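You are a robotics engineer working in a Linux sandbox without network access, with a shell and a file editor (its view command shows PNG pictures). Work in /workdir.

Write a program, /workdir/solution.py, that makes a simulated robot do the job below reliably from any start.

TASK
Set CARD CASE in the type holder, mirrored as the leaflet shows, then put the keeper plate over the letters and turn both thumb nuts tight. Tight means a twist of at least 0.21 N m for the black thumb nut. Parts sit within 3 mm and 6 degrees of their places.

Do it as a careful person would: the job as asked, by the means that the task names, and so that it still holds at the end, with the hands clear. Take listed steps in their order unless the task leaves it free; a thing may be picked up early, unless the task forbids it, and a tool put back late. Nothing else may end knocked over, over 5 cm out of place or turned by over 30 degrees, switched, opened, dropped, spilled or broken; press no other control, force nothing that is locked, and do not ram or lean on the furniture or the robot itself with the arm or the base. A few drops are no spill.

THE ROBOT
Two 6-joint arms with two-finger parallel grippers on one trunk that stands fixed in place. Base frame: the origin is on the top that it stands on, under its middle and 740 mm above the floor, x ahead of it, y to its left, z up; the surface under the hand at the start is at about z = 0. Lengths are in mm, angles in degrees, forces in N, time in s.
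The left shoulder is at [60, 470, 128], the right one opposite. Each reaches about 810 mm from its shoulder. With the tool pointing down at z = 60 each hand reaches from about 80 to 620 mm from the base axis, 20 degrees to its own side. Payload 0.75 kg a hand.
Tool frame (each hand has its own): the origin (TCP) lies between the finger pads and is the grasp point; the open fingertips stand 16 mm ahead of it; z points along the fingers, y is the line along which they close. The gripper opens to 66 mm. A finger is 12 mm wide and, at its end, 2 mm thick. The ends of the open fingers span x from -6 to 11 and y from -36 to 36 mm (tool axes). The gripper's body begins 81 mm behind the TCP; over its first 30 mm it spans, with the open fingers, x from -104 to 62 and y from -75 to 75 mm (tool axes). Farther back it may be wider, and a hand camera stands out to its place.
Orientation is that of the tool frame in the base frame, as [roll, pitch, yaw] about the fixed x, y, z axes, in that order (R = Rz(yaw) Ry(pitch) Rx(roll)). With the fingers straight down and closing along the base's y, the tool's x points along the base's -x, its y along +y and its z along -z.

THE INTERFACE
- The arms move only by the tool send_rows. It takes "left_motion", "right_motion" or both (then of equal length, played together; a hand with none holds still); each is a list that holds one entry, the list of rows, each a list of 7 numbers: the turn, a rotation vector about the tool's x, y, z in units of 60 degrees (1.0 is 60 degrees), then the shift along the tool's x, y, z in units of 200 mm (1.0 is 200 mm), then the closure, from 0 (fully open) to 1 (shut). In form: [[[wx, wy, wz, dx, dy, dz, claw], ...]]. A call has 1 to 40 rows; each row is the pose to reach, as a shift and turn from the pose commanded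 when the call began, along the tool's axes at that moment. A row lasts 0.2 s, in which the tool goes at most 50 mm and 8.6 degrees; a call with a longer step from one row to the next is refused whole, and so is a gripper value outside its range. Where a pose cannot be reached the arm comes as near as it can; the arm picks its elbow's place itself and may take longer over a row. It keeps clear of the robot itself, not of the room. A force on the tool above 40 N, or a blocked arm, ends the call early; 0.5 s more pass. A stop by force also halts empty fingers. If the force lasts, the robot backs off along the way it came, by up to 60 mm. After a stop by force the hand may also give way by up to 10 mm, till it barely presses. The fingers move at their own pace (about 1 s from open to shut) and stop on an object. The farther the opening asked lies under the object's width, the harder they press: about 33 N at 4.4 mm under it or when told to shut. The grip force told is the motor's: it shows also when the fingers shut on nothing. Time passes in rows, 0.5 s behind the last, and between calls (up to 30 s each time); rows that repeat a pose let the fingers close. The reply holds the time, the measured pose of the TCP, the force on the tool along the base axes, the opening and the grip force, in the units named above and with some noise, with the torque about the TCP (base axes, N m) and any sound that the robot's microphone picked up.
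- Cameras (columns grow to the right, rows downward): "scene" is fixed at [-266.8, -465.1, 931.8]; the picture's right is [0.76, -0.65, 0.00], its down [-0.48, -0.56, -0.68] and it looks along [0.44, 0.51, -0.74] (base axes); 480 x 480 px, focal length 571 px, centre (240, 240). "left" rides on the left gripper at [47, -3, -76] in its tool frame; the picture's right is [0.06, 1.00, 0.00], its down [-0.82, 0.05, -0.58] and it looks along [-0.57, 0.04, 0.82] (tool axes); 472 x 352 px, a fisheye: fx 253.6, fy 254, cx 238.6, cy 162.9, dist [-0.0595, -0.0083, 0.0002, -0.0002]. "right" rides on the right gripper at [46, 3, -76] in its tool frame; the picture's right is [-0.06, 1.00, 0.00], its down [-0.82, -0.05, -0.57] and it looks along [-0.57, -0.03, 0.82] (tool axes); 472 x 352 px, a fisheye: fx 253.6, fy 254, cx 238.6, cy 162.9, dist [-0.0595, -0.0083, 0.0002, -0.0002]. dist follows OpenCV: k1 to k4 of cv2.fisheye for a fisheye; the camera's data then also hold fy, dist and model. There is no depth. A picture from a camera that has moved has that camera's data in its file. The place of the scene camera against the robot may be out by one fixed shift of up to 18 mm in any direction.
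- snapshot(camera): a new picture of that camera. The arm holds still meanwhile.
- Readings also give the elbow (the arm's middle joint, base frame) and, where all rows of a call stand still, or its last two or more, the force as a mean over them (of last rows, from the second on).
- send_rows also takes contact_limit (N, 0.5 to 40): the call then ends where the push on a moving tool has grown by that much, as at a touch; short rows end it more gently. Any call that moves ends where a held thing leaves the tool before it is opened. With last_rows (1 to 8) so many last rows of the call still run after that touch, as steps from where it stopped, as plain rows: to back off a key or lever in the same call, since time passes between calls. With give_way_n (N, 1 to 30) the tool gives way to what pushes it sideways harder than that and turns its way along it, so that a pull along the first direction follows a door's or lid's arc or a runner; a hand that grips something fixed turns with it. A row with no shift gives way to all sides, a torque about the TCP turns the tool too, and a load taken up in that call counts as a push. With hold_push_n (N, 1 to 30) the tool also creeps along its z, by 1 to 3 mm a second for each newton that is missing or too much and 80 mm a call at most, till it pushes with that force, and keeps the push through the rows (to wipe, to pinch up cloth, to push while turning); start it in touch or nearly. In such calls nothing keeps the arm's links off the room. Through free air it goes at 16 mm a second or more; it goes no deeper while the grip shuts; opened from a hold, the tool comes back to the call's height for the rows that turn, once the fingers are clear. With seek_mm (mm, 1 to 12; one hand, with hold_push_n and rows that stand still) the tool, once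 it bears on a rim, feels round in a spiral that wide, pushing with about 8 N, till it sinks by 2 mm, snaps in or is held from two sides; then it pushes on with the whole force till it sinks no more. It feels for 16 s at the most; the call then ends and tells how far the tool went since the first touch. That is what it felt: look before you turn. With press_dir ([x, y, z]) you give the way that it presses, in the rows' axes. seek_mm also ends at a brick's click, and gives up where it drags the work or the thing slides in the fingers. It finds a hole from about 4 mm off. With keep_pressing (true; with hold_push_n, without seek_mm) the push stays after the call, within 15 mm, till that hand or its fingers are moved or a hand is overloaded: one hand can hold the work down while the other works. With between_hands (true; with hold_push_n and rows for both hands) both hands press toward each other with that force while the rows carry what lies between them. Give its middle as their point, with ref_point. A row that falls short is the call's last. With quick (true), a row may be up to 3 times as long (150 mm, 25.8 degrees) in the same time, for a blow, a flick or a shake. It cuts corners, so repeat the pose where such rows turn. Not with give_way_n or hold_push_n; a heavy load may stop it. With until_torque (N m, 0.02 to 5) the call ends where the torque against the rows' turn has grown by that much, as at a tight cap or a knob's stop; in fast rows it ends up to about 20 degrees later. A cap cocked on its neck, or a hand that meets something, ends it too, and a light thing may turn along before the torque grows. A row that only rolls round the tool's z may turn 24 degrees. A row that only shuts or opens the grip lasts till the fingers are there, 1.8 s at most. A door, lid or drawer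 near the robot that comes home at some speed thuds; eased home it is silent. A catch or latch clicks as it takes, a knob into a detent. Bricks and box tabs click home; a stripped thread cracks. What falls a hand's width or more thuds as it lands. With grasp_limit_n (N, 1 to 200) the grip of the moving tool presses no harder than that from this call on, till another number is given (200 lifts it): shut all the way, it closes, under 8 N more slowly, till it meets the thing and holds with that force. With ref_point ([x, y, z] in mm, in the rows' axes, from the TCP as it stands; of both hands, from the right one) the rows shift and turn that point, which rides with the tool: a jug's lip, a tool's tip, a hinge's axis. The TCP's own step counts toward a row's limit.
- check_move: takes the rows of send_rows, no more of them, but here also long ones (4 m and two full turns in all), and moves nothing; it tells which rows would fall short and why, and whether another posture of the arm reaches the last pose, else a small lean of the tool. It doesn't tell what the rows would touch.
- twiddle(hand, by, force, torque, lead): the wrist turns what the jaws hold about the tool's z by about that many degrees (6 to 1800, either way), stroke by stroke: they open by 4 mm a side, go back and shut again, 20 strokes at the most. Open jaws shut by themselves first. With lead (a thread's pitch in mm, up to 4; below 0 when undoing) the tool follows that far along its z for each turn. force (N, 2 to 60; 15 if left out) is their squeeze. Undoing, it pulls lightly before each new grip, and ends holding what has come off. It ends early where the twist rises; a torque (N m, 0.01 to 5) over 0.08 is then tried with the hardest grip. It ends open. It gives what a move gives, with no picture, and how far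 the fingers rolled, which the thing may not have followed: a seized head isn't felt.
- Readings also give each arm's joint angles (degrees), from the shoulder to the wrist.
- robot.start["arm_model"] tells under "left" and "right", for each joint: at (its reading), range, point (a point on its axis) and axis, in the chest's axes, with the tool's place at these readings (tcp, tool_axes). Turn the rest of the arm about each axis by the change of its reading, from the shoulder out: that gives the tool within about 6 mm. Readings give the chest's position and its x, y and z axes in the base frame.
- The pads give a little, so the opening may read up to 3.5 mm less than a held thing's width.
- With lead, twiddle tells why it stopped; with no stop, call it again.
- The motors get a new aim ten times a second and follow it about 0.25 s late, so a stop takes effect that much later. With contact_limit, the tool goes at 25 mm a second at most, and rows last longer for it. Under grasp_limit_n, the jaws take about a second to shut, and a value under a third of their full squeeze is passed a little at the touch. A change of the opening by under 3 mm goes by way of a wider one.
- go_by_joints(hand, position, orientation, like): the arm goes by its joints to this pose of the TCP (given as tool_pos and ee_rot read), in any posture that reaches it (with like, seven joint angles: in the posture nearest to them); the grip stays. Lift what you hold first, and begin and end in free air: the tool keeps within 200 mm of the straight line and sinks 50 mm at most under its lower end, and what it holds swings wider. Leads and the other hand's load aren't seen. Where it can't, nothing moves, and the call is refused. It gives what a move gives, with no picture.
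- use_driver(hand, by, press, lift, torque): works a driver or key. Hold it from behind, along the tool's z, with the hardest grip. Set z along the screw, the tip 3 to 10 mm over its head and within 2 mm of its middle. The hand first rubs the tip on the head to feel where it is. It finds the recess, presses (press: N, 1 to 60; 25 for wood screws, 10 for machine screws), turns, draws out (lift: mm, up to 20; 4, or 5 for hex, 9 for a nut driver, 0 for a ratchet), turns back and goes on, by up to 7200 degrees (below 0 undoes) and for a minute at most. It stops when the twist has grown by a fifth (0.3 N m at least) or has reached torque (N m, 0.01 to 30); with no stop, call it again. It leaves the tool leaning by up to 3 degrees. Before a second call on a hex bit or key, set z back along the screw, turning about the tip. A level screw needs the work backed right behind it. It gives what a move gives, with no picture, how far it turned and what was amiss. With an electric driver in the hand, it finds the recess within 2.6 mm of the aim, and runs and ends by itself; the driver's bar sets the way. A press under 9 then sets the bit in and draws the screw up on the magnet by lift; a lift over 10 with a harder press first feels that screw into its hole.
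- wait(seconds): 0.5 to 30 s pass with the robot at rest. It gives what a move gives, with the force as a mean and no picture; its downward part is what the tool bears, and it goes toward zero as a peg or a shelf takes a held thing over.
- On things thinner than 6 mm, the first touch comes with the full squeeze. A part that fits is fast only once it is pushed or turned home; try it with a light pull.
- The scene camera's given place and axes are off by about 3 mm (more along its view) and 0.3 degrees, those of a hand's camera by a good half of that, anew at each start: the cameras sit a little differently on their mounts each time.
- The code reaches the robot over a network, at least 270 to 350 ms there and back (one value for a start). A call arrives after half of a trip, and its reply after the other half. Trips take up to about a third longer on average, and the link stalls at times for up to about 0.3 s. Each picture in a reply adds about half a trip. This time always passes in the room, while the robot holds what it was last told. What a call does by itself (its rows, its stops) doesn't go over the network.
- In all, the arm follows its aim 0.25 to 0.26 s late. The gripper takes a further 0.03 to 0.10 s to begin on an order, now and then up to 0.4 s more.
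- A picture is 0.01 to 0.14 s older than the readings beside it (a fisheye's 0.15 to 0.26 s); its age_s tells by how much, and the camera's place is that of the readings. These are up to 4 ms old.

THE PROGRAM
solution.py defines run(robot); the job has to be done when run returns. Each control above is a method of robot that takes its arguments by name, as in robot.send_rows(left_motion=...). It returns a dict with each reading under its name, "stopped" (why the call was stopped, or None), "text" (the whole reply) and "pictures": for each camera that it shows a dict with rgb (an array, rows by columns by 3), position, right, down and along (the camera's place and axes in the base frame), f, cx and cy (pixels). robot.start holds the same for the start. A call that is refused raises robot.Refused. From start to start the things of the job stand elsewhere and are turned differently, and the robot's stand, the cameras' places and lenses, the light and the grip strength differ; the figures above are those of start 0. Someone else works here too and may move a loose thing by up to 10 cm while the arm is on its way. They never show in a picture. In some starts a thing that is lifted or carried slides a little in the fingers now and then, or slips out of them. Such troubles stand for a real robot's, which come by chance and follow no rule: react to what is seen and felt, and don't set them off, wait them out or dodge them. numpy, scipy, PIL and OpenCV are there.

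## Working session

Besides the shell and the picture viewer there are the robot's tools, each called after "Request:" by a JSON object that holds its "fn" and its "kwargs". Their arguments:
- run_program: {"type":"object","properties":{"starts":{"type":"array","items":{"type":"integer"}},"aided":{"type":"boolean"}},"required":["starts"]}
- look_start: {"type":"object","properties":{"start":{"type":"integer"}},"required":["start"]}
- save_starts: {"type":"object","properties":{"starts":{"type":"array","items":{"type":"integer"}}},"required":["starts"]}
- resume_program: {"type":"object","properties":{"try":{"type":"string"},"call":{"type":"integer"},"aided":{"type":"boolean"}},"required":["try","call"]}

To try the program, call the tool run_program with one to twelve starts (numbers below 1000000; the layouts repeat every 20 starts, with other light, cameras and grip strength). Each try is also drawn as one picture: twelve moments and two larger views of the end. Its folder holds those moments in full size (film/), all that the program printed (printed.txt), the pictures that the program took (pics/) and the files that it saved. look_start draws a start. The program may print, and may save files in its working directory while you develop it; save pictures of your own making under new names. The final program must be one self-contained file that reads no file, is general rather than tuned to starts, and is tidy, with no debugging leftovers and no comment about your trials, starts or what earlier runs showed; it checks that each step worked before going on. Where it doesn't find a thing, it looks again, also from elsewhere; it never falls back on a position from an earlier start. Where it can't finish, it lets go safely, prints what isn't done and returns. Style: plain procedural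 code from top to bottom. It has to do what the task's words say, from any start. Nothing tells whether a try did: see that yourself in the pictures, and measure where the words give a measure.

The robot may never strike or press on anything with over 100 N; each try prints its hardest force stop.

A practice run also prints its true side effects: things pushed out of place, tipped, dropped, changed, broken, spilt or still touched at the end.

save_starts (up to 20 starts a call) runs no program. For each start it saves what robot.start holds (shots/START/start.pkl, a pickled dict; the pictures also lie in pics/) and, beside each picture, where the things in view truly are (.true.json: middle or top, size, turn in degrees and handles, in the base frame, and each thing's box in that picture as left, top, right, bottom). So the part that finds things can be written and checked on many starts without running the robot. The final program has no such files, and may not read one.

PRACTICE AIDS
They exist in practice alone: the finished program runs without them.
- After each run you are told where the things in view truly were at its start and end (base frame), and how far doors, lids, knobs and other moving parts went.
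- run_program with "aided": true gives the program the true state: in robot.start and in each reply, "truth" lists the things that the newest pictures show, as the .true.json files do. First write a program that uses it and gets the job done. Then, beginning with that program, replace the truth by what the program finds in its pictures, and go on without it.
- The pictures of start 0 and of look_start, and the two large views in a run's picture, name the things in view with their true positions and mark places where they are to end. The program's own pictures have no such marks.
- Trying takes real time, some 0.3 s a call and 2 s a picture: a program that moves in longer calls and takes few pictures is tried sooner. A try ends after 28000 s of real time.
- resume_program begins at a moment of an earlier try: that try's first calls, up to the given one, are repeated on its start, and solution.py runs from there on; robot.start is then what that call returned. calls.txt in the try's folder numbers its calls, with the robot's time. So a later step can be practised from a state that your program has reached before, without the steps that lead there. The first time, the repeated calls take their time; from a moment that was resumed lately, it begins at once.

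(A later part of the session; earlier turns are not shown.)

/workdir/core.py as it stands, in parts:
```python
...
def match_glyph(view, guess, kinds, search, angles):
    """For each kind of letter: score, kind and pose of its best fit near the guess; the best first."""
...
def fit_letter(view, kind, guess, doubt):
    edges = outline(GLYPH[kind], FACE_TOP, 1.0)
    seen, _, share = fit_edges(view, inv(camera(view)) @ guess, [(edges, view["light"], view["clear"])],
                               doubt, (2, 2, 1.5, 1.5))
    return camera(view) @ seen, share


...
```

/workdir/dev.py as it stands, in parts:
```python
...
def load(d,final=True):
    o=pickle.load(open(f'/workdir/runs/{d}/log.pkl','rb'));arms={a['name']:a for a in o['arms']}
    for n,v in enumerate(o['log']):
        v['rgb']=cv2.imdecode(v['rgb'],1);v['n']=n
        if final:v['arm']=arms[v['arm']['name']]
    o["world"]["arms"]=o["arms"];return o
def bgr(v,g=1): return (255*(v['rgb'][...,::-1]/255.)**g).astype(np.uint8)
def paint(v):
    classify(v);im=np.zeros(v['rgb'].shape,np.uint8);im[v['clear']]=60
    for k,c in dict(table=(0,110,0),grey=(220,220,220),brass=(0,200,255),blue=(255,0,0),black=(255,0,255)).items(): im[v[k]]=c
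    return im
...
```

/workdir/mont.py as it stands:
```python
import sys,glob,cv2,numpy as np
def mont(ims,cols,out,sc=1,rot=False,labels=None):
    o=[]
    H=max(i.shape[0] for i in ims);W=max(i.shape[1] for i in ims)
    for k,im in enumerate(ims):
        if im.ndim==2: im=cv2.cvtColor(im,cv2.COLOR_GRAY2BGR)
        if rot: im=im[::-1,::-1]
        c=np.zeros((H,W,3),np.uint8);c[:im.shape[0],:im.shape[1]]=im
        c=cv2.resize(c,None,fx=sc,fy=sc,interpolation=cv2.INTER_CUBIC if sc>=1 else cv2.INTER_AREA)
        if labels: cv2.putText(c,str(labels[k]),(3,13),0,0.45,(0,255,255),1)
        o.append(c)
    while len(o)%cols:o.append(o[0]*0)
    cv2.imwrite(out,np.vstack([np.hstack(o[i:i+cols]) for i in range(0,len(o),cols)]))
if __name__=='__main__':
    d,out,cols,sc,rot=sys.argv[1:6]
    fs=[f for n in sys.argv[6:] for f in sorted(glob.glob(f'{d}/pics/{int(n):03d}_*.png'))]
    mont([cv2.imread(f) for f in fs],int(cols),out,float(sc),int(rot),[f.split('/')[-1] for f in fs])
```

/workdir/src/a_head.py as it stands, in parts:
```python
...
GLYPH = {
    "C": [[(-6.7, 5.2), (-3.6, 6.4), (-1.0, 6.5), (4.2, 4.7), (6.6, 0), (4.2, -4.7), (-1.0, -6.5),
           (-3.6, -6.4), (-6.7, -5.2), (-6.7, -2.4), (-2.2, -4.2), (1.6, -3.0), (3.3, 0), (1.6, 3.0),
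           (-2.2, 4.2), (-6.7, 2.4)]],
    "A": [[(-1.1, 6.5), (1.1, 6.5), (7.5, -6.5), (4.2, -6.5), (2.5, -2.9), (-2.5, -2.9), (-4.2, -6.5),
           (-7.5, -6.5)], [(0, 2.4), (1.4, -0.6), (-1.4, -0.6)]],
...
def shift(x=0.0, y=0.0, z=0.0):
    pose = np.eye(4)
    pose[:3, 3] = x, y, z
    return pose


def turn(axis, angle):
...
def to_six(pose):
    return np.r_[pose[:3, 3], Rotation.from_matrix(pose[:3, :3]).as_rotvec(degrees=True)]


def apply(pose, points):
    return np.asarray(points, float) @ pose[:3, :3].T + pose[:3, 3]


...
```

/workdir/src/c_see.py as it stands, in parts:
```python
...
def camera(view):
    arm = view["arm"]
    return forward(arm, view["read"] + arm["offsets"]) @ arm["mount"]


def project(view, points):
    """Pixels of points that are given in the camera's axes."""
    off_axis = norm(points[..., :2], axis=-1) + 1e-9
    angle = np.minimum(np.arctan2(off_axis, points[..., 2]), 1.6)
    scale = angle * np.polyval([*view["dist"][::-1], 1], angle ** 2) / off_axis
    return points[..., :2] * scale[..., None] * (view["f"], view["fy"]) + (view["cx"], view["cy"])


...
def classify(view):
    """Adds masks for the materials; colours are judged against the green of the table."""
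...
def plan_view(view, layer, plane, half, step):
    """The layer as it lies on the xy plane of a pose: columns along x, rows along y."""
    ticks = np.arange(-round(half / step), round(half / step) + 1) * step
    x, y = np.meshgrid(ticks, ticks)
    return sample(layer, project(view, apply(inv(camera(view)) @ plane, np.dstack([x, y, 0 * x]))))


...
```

```bash
cd /workdir; for s in 0 7 11; do cat runs/012_start$s/say.txt | grep -v "^  \|Traceback" | sed 's/  */ /g' | cut -c1-420; echo; done
```

```text
[52 p19 106s] holder [231.12 97.85 -0.26]
[55 p20 124s] plate 0.76 [-0.02 0.08 0.22 -0.67 -0.45 -0.76]
[60 p20 136s] held 55.4 [ 0. 1.87 18.34 -122.05 122.05 10.68]
[61 p21 136s] inhand 0.63 [-0.01 0.61 0.53 0.63 0.51 0.37]
[64 p22 142s] inhand 0.49 [-0.07 0.03 -0.26 0.16 -0.35 -0.05]
[64 p22 142s] holder 0.39 [-0.02 0.33 -0.02 0. 0. -0.11]
[69 p22 150s] over [-0.3 2.08 25.74 0.41 -0.11 0.12] [-0.7 -0.8 -2.1] [-0.08 0. 0.01] 55.4
[70 p23 150s] TRUTH ([230.0, 102.0, 48.0], 90.0, 0, [44.0, 52.0])
[71 p23 153s] press [-0.16 0.54 15.45 0.02 -0.14 0.03] [0.9 0.6 0.9] [-0.05 0.02 0. ] 55.4
[72 p24 153s] TRUTH ([230.0, 100.0, 38.0], 90.0, 0, [33.0, 42.0])
[73 p24 157s] down [ 0.3 0.82 0.47 -0.17 -0.25 -0.07] [-0.6 -1.4 3.8] [-0.04 -0.11 -0.06] 55.4
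[76 p25 161s] TRUTH ([230.0, 101.0, 22.0], 90.0, 0, [18.0, 26.0])
[79 p26 165s] nut 0.48 [-1.78 -0.5 -0. 0. -0. -0. ]
[86 p27 178s] inhand 26.9 0.19 [-0.64 0. 22.19] [-4.91 -0.69 22.19]
[89 p28 181s] holder 0.26 [ 0.27 0.31 -0.18 0. 0. -0.12]
[89 p28 181s] plate 0.4 [ 0.03 1.2 17.4 0.44 0.08 0.01]
[94 p28 188s] over [ 0.23 -0.82 14.82 -0.03 0.15 -0.16] [-1.6 -4.5 -2.8] [ 0.06 -0.07 0.02] 26.9
[95 p28 190s] press [ 0.02 -1.42 7.82 -0.18 -0.02 -0.15] [-0.6 -0.1 4.4] [-0.02 0.1 -0.05] 26.9
[96 p29 190s] TRUTH ([230.0, 40.0, 41.0], -171.0, 0, [34.0, 49.0])
[97 p29 240s] twiddle STOP the arm has no room for the strokes []
[97 p29 240s] {'stopped': 'the arm has no room for the strokes', 'fingers rolled': 245.0, 'strokes': 6}
[97 p29 240s] twiddle [ 0.04 -2.83 11.84 -0.76 -0.96 -153.96] [-1.3 -1.4 0.2] [ 0.09 -0.01 0.02] 27.2
[98 p30 240s] TRUTH ([230.0, 40.0, 40.0], -54.0, 0, [33.0, 48.0])
[100 p31 243s] TRUTH ([230.0, 40.0, 40.0], -54.0, 0, [33.0, 48.0])
[104 p32 255s] nut 0.44 [ 0.75 -0.84 -0. -0. 0. -0. ]
[109 p33 265s] inhand 26.2 0.2 [-0.91 0. 22.82] [ 0.44 2.69 22.82]
[112 p34 268s] holder 0.29 [-0.38 0.04 -0.39 0. 0. -0. ]
[112 p34 268s] plate 0.33 [-0.71 0.56 17.37 -0.16 0.48 -0.38]
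[117 p34 276s] over [-0.22 -0.34 14.82 -0.09 -0. 0.02] [ 1.2 -0.6 -1.7] [ 0.06 0.04 -0.04] 26.2
[118 p34 278s] press [ 0.6 -2.83 8.39 -0.55 -0.2 0. ] [ 3.3 -3.5 5. ] [0.09 0.08 0. ] 26.2
[119 p35 278s] TRUTH ([230.0, 160.0, 41.0], 73.0, 0, [34.0, 49.0])
[120 p35 296s] seek {'stopped': None, "left joints allow a turn about the tool's z of": [170.0, -170.0], 'the left tool went since the first touch': [0.2, 0.1, -0.9]}
[120 p35 296s] seek [ 0.51 -2.79 7.36 -1.06 0.52 -0.98] [-3.2 -5.3 8.1] [0.14 0.09 0. ] 26.2
[121 p36 296s] TRUTH ([230.0, 160.0, 41.0], 72.0, 0, [34.0, 49.0])
[122 p36 367s] {'stopped': None, 'fingers rolled': 153.0, 'strokes': 5}
[122 p36 367s] twiddle [ -0.73 1.09 -2.71 0.6 1.77 -177.67] [ 1.4 -1.7 1. ] [-0.04 0.06 0.08] 65.6
[123 p37 367s] TRUTH ([230.0, 160.0, 41.0], -77.0, 0, [33.0, 48.0])
[124 p37 442s] {'stopped': None, 'fingers rolled': 3.0, 'strokes': 3}
[124 p37 442s] twiddle [ 0.07 0.51 -3.73 1.11 0.82 -142.27] [ 0.5 -0.9 1.2] [-0.08 -0.01 0.09] 65.6
[125 p38 442s] TRUTH ([230.0, 160.0, 41.0], -75.0, 0, [33.0, 48.0])
[126 p38 567s] {'stopped': None, 'fingers rolled': 117.0, 'strokes': 5}
[126 p38 567s] twiddle [ 0.46 -0.77 -0.21 1.04 0.82 -82.45] [-0.5 -2.4 0. ] [0.04 0.06 0.1 ] 66.0
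[127 p39 567s] TRUTH ([230.0, 160.0, 40.0], 138.0, 0, [33.0, 48.0])
[128 p39 647s] {'stopped': None, 'fingers rolled': 117.0, 'strokes': 4}
[128 p39 647s] twiddle [ 3.1 1.4 -3.84 1.87 2.17 -156.11] [ 1. -0.7 2.7] [0.02 0.02 0.04] 66.0
[129 p40 647s] TRUTH ([230.0, 160.0, 40.0], 6.0, 0, [32.0, 47.0])
[130 p40 722s] {'stopped': None, 'fingers rolled': 17.0, 'strokes': 3}
[130 p40 722s] twiddle [ 6.68 1.67 -3.57 2.98 3.29 -178.86] [0.8 1.4 4.7] [-0.08 0.02 0.07] 65.3
[131 p41 722s] TRUTH ([230.0, 160.0, 40.0], -9.0, 0, [32.0, 47.0])
[132 p41 724s] send_rows STOP None [('left hand out of reach, approached as far as the arm can', 'row 7 (row 7: joint 6 at its end (1 is at the shoulder); short by 9.0 mm and 1.0 degrees)')]
<run_path>.Setback: the left arm was stopped on its way


[64 p23 127s] holder [223.14 47.02 -0.41]
[65 p23 127s] check_move STOP None [('right hand would fall short', 'row 16, 17, 18, 19, 20, 21, 22 (row 16: joint 6 at its end (1 is at the shoulder); short by 4.0 mm and 79.0 degrees; another posture of the arm reaches the last')]
[68 p24 142s] plate 0.76 [-0.2 2.09 -0.83 0.43 0.14 0.33]
[74 p24 154s] held 55.2 [ 0. 0.16 18.4 -122.05 122.05 10.68]
[75 p25 154s] inhand 0.68 [ 0.19 -0.58 0.66 0.6 0.27 -0.2 ]
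[78 p26 159s] inhand 0.69 [-0.01 -0.06 -0.07 0.06 0.23 -0.02]
[78 p26 159s] holder 0.31 [ 0.26 -0.02 0.08 0. 0. 0.05]
[83 p26 167s] over [-0.62 0.21 22.24 -0.07 -0.02 0.04] [-1.1 -4.1 -1.5] [0.07 0.01 0.09] 55.2
[84 p27 167s] TRUTH ([230.0, 50.0, 45.0], 90.0, 1, [40.0, 49.0])
[85 p27 169s] press [-0.78 -0.65 15.44 -0.06 -0.11 -0.03] [ 0. -0.2 1.2] [-0.05 0.05 -0.05] 55.2
[86 p28 169s] TRUTH ([230.0, 49.0, 38.0], 90.0, 1, [33.0, 42.0])
[87 p28 173s] down [-1.1 -0.5 0.56 0.16 -0.16 -0.04] [0.2 2.8 5.4] [-0.18 0.18 0.09] 55.2
[90 p29 177s] TRUTH ([229.0, 49.0, 22.0], 90.0, 0, [18.0, 26.0])
[93 p30 181s] nut 0.52 [-0.24 -0.2 -0. 0. -0. -0. ]
[100 p31 193s] inhand 26.5 0.28 [ 1.36 0. 22.79] [ 1.27 -0.85 22.79]
[103 p32 196s] holder 0.23 [-0. 0. 0. 0. 0. 0.]
[103 p32 196s] plate 0.42 [-0.96 -0.55 17.31 0.26 0.34 0.21]
[105 p32 199s] over [ 0.24 0.11 14.49 0.02 -0.13 0.04] [-1.9 -4.6 -1.9] [0.07 0.05 0.07] 26.5
[106 p32 201s] press [ 0.01 0.2 8.49 -0.03 0.01 -0.02] [ 0.4 -0.5 6.6] [-0.12 -0.03 0.07] 26.5
[107 p33 201s] TRUTH ([230.0, -10.0, 41.0], 109.0, 0, [34.0, 49.0])
[108 p33 278s] twiddle STOP the twist at the wrist rose to the torque asked for []
[108 p33 278s] {'stopped': 'the twist at the wrist rose to the torque asked for', 'fingers rolled': 192.0, 'strokes': 6}
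[108 p33 278s] twiddle [ -4.29 4.09 -3.22 -3.78 -0.51 -136.25] [0.5 1.4 1.2] [-0.02 0.04 0.03] 65.7
[109 p34 278s] TRUTH ([230.0, -10.0, 40.0], -162.0, 0, [33.0, 48.0])
[111 p35 281s] TRUTH ([230.0, -10.0, 40.0], -162.0, 0, [33.0, 48.0])
[115 p36 294s] nut 0.42 [ 1.48 -1.4 -0. -0. 0. -0. ]
[122 p37 306s] inhand 26.3 0.2 [ 0.05 0. 22.77] [ 3.02 1.24 22.77]
[125 p38 308s] holder 0.31 [-0.03 0.03 -0.48 0. 0. 0.07]
[125 p38 308s] plate 0.38 [ 0.13 0.6 17.46 -0.52 0.19 -0.36]
[127 p38 312s] over [ 0.1 -0.29 14.86 0.12 0.02 -0.07] [ 2.8 -5.9 -0.5] [ 0.03 -0.02 -0.03] 26.3
[128 p38 314s] press [ 0.02 -0.38 12.25 -0.15 -0.11 -0.03] [-0.2 0.1 12.8] [0.18 0.07 0.02] 26.3
[129 p39 314s] TRUTH ([230.0, 112.0, 46.0], 133.0, 0, [38.0, 53.0])
[130 p39 329s] send_rows STOP stopped in row 5 (left hand): it sank and bears again, or is held from two sides; the commanded pose is now the measured one []
[130 p39 329s] seek {'stopped': 'stopped in row 5 (left hand): it sank and bears again, or is held from two sides; the commanded pose is now the measured one', "left joints allow a turn about the tool's z of": [170.0, -170.0], 'the left tool went since the first touch': [0.2, -2.3, -4.6], 'stopped in row 5 (left hand)': 'it sank and bears again, or is held from two sides; the commanded pose is now the measured one'}
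[130 p39 329s] seek [ 0.06 -2.57 7.64 0.49 0.38 -0.56] [-0.4 -2.4 2.1] [ 0.03 -0.15 0.04] 26.3
[131 p40 329s] TRUTH ([230.0, 110.0, 41.0], 131.0, 0, [34.0, 49.0])
[132 p40 371s] {'stopped': None, 'fingers rolled': 360.0, 'strokes': 4}
[132 p40 371s] twiddle [-1.28 1.01 3.87 0.36 0.07 0.7 ] [ 0.7 -0.7 -0.7] [-0.07 0.06 -0.03] 66.0
[133 p41 371s] TRUTH ([230.0, 110.0, 40.0], 130.0, 0, [33.0, 48.0])
[134 p41 434s] {'stopped': None, 'fingers rolled': 630.0, 'strokes': 7}
[134 p41 434s] twiddle [ -0.41 -0.24 -0.42 -0.03 0.22 -152.95] [-0.3 -1. -0.8] [-0.06 -0.02 0.09] 62.5
[135 p42 434s] TRUTH ([230.0, 110.0, 38.0], -175.0, 0, [30.0, 45.0])
[136 p42 496s] {'stopped': None, 'fingers rolled': 720.0, 'strokes': 5}
[136 p42 496s] twiddle [ 0.77 -0.82 -4.91 0.85 -0.03 -150.88] [ 0.1 -0.3 0.2] [-0.02 0. 0.05] 62.3
[137 p43 496s] TRUTH ([230.0, 110.0, 35.0], -173.0, 0, [28.0, 43.0])
[138 p43 561s] twiddle STOP the twist at the wrist rose to the torque asked for []
[138 p43 561s] {'stopped': 'the twist at the wrist rose to the torque asked for', 'fingers rolled': 437.0, 'strokes': 5}
[138 p43 561s] twiddle [ -2.05 -6.09 -2.45 0.21 0.37 -31.9 ] [ 0.3 -1. -0.6] [ 0.1 -0.03 -0.05] 65.8
[139 p44 561s] TRUTH ([230.0, 110.0, 34.0], 109.0, 0, [26.0, 41.0])
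[141 p45 564s] TRUTH ([230.0, 110.0, 34.0], 109.0, 0, [26.0, 41.0])

[60 p22 121s] holder [129. -0.9 0.25]
[61 p22 121s] check_move STOP None [('right hand would fall short', "row 21 (row 21: the arm would meet the robot's body; short by 58.0 mm and 1.0 degrees; no clear posture reaches the last pose from here)")]
[62 p22 121s] check_move STOP None [('right hand would fall short', "row 16, 17 (row 16: the arm would meet the robot's body; short by 9.0 mm and 0.0 degrees; no clear posture reaches the last pose from here)")]
[63 p22 121s] check_move STOP None [('right hand would fall short', "row 22 (row 22: the arm would meet the robot's body; short by 50.0 mm and 1.0 degrees; no clear posture reaches the last pose from here; it does with the tool t")]
[64 p22 121s] check_move STOP None [('right hand would fall short', "row 16, 17 (row 16: the arm would meet the robot's body; short by 3.0 mm and 0.0 degrees; no clear posture reaches the last pose from here)")]
ValueError: not enough values to unpack (expected 2, got 0)

During handling of the above exception, another exception occurred:

numpy.linalg.LinAlgError: 0-dimensional array given. Array must be at least two-dimensional
```

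```bash
cd /workdir && cat > an8.py <<'EOF'
from dev import *
def cases(runs):
    out=[]
    for r in runs:
        o=load(r);H=o['world']['holder'];Ht=shift(round((H[0,3]-30)/50)*50+30,round(H[1,3]/50)*50);C=H@inv(Ht)
        for v in o['log']:
            if v['by'][-1] in('peer','pick') and v['truth']:
                classify(v);best=None
                for t in v['truth']:
                    if 'letter' in t['name'] and t['tilt']<3:
                        p=C@shift(*t['centre'][:2],t['foot_top_z'][0])@turn('z',t['yaw']);d=norm(project(v,apply(inv(camera(v))@p,(0,0,26.5)))-(239,125 if v['by'][-1]=='peer' else 60))
                        if best is None or d<best[0]:best=d,t['name'][13].upper(),p
                if best and best[0]<35: out.append((r[-2:]+':%d'%v['n'],v,best[1],best[2]))
    return out
if __name__=='__main__':
  ims=[];lab=[]
  for name,v,k,p in cases(['011_start0','011_start7','011_start3']):
    f=match_glyph(v,p,GLYPH,12,range(0,360,6))
    q,sh=fit_letter(v,f[0][1],f[0][2],(2,2,.01,.01,.01,5));e=to_six(inv(p)@q)
    ims.append(cv2.resize(plan_view(v,bgr(v,.8),p@shift(z=26.5),16,.25).astype(np.uint8)[::-1],(140,140)));lab.append(f"{f[0][1]}{f[0][0]*100:.0f} {f[1][1]}{f[1][0]*100:.0f} {e[5]:.0f} {sh:.1f}")
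  mont(ims,11,'v/a.png',labels=lab)
EOF
time python3 an8.py
```

```text
real	0m11.203s
user	0m10.892s
sys	0m0.405s
```

View /workdir/v/a.png

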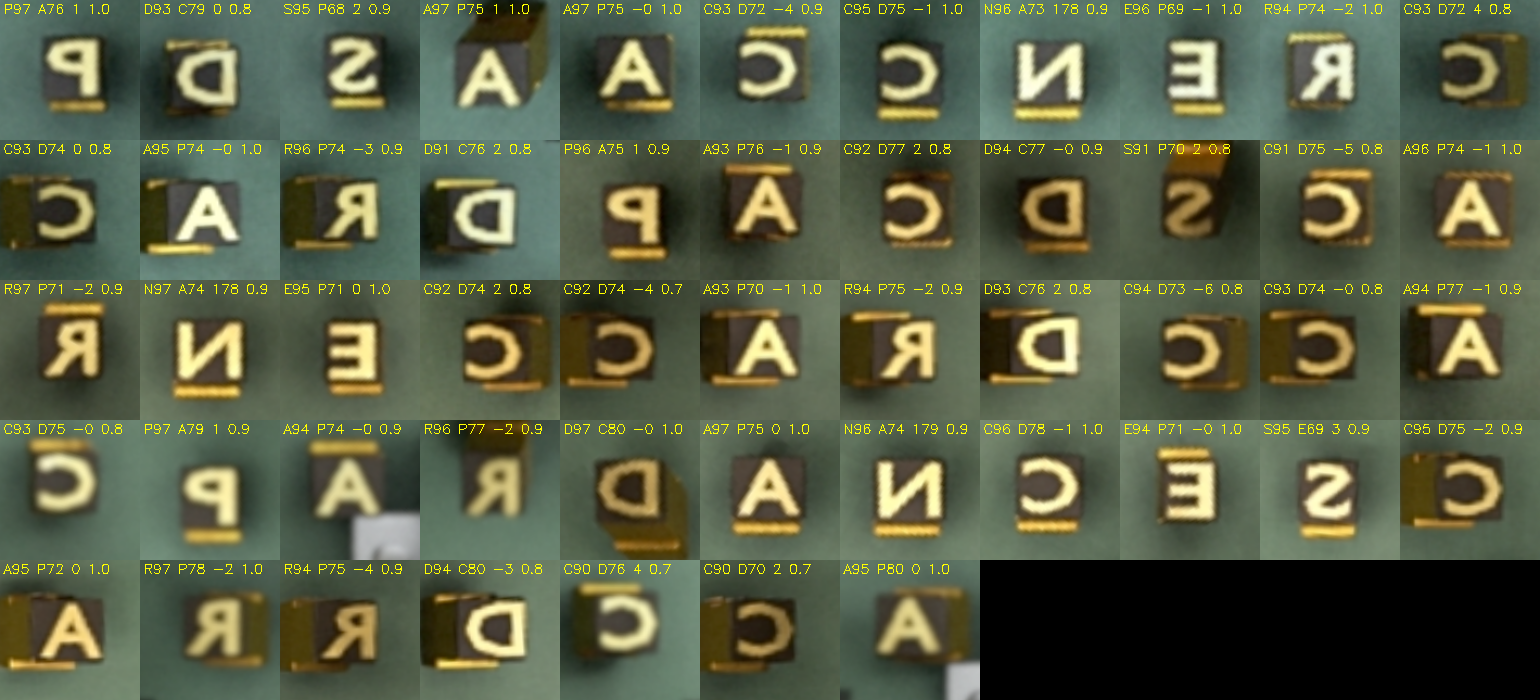

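```bash
cd /workdir && python3 -c "
from dev import *
ims=[]
for s in (0,7):
    o=load(f'011_start{s}')
    print([(t['kind'],to_six(t['pose'])[[0,1,5]].round()) for t in o['world']['things'] if t['kind'] in ('D','A')])
    for v in o['log'][-3:]:
        ims.append(bgr(v)[:260]);print(v['by'],[(t['name'][13],t['centre'],t['yaw']) for t in v['truth'] if t['name'][12:15] in (' d ',' a ')])
mont(ims,3,'v/a.png')
"
```

```text
[('A', array([244.,  90., -90.])), ('A', array([101.,  67., 142.])), ('D', array([140.,   1., -60.]))]
['<module>', 'run', 'fetch', 'pick'] [('a', [102.0, 69.0, 13.0], 142.0), ('d', [123.0, -121.0, 13.0], 70.0), ('a', [245.0, 91.0, 19.0], -90.0)]
['<module>', 'run', 'fetch', 'put_down'] [('a', [102.0, 69.0, 13.0], 142.0), ('d', [141.0, 1.0, 70.0], -59.0), ('a', [245.0, 91.0, 19.0], -90.0)]
['<module>', 'run', 'fetch', 'pick'] [('a', [102.0, 69.0, 13.0], 142.0), ('d', [153.0, 64.0, 13.0], -60.0), ('a', [245.0, 91.0, 19.0], -90.0)]
[('D', array([239.,  69., -91.])), ('A', array([239.,  37., -91.])), ('A', array([141.,  -1., -60.]))]
['<module>', 'run', 'fetch', 'pick'] [('a', [245.0, 35.0, 19.0], -90.0), ('d', [245.0, 69.0, 19.0], -90.0), ('a', [170.0, -174.0, 13.0], 76.0)]
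['<module>', 'run', 'fetch', 'put_down'] [('a', [245.0, 35.0, 19.0], -90.0), ('d', [245.0, 69.0, 19.0], -90.0), ('a', [147.0, 2.0, 66.0], -59.0)]
['<module>', 'run', 'fetch', 'pick'] [('a', [245.0, 35.0, 19.0], -90.0), ('d', [245.0, 69.0, 19.0], -90.0), ('a', [132.0, 102.0, 13.0], -59.0)]
```

View /workdir/v/a.png

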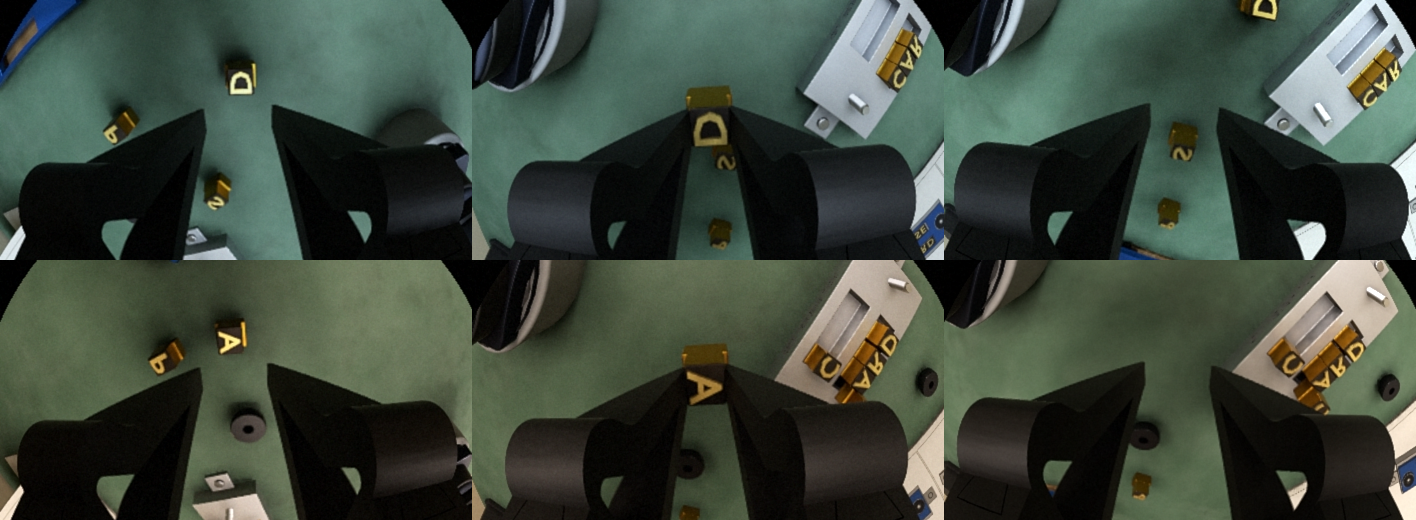

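```bash
cd /workdir && python3 -c "
from dev import *
ims=[]
for s,ns in ((0,(25,26,31,32)),(7,(29,35,36,44))):
    o=load(f'012_start{s}')
    for n in ns:
        v=classify(o['log'][n]);c=lambda im:im[30:165,175:310]
        G=v['rgb'].astype(np.float32);gr=G[...,1]-(G[...,0]+G[...,2])/2
        ims.append(np.vstack([c(bgr(v,.7)),c(paint(v)),cv2.cvtColor(c(np.clip(v['pale']*5,0,255).astype(np.uint8)),8),cv2.cvtColor(c(np.clip(gr*8+50,0,255).astype(np.uint8)),8)]))
mont(ims,8,'v/a.png',1.4)
"
```

```text
(no output)
```

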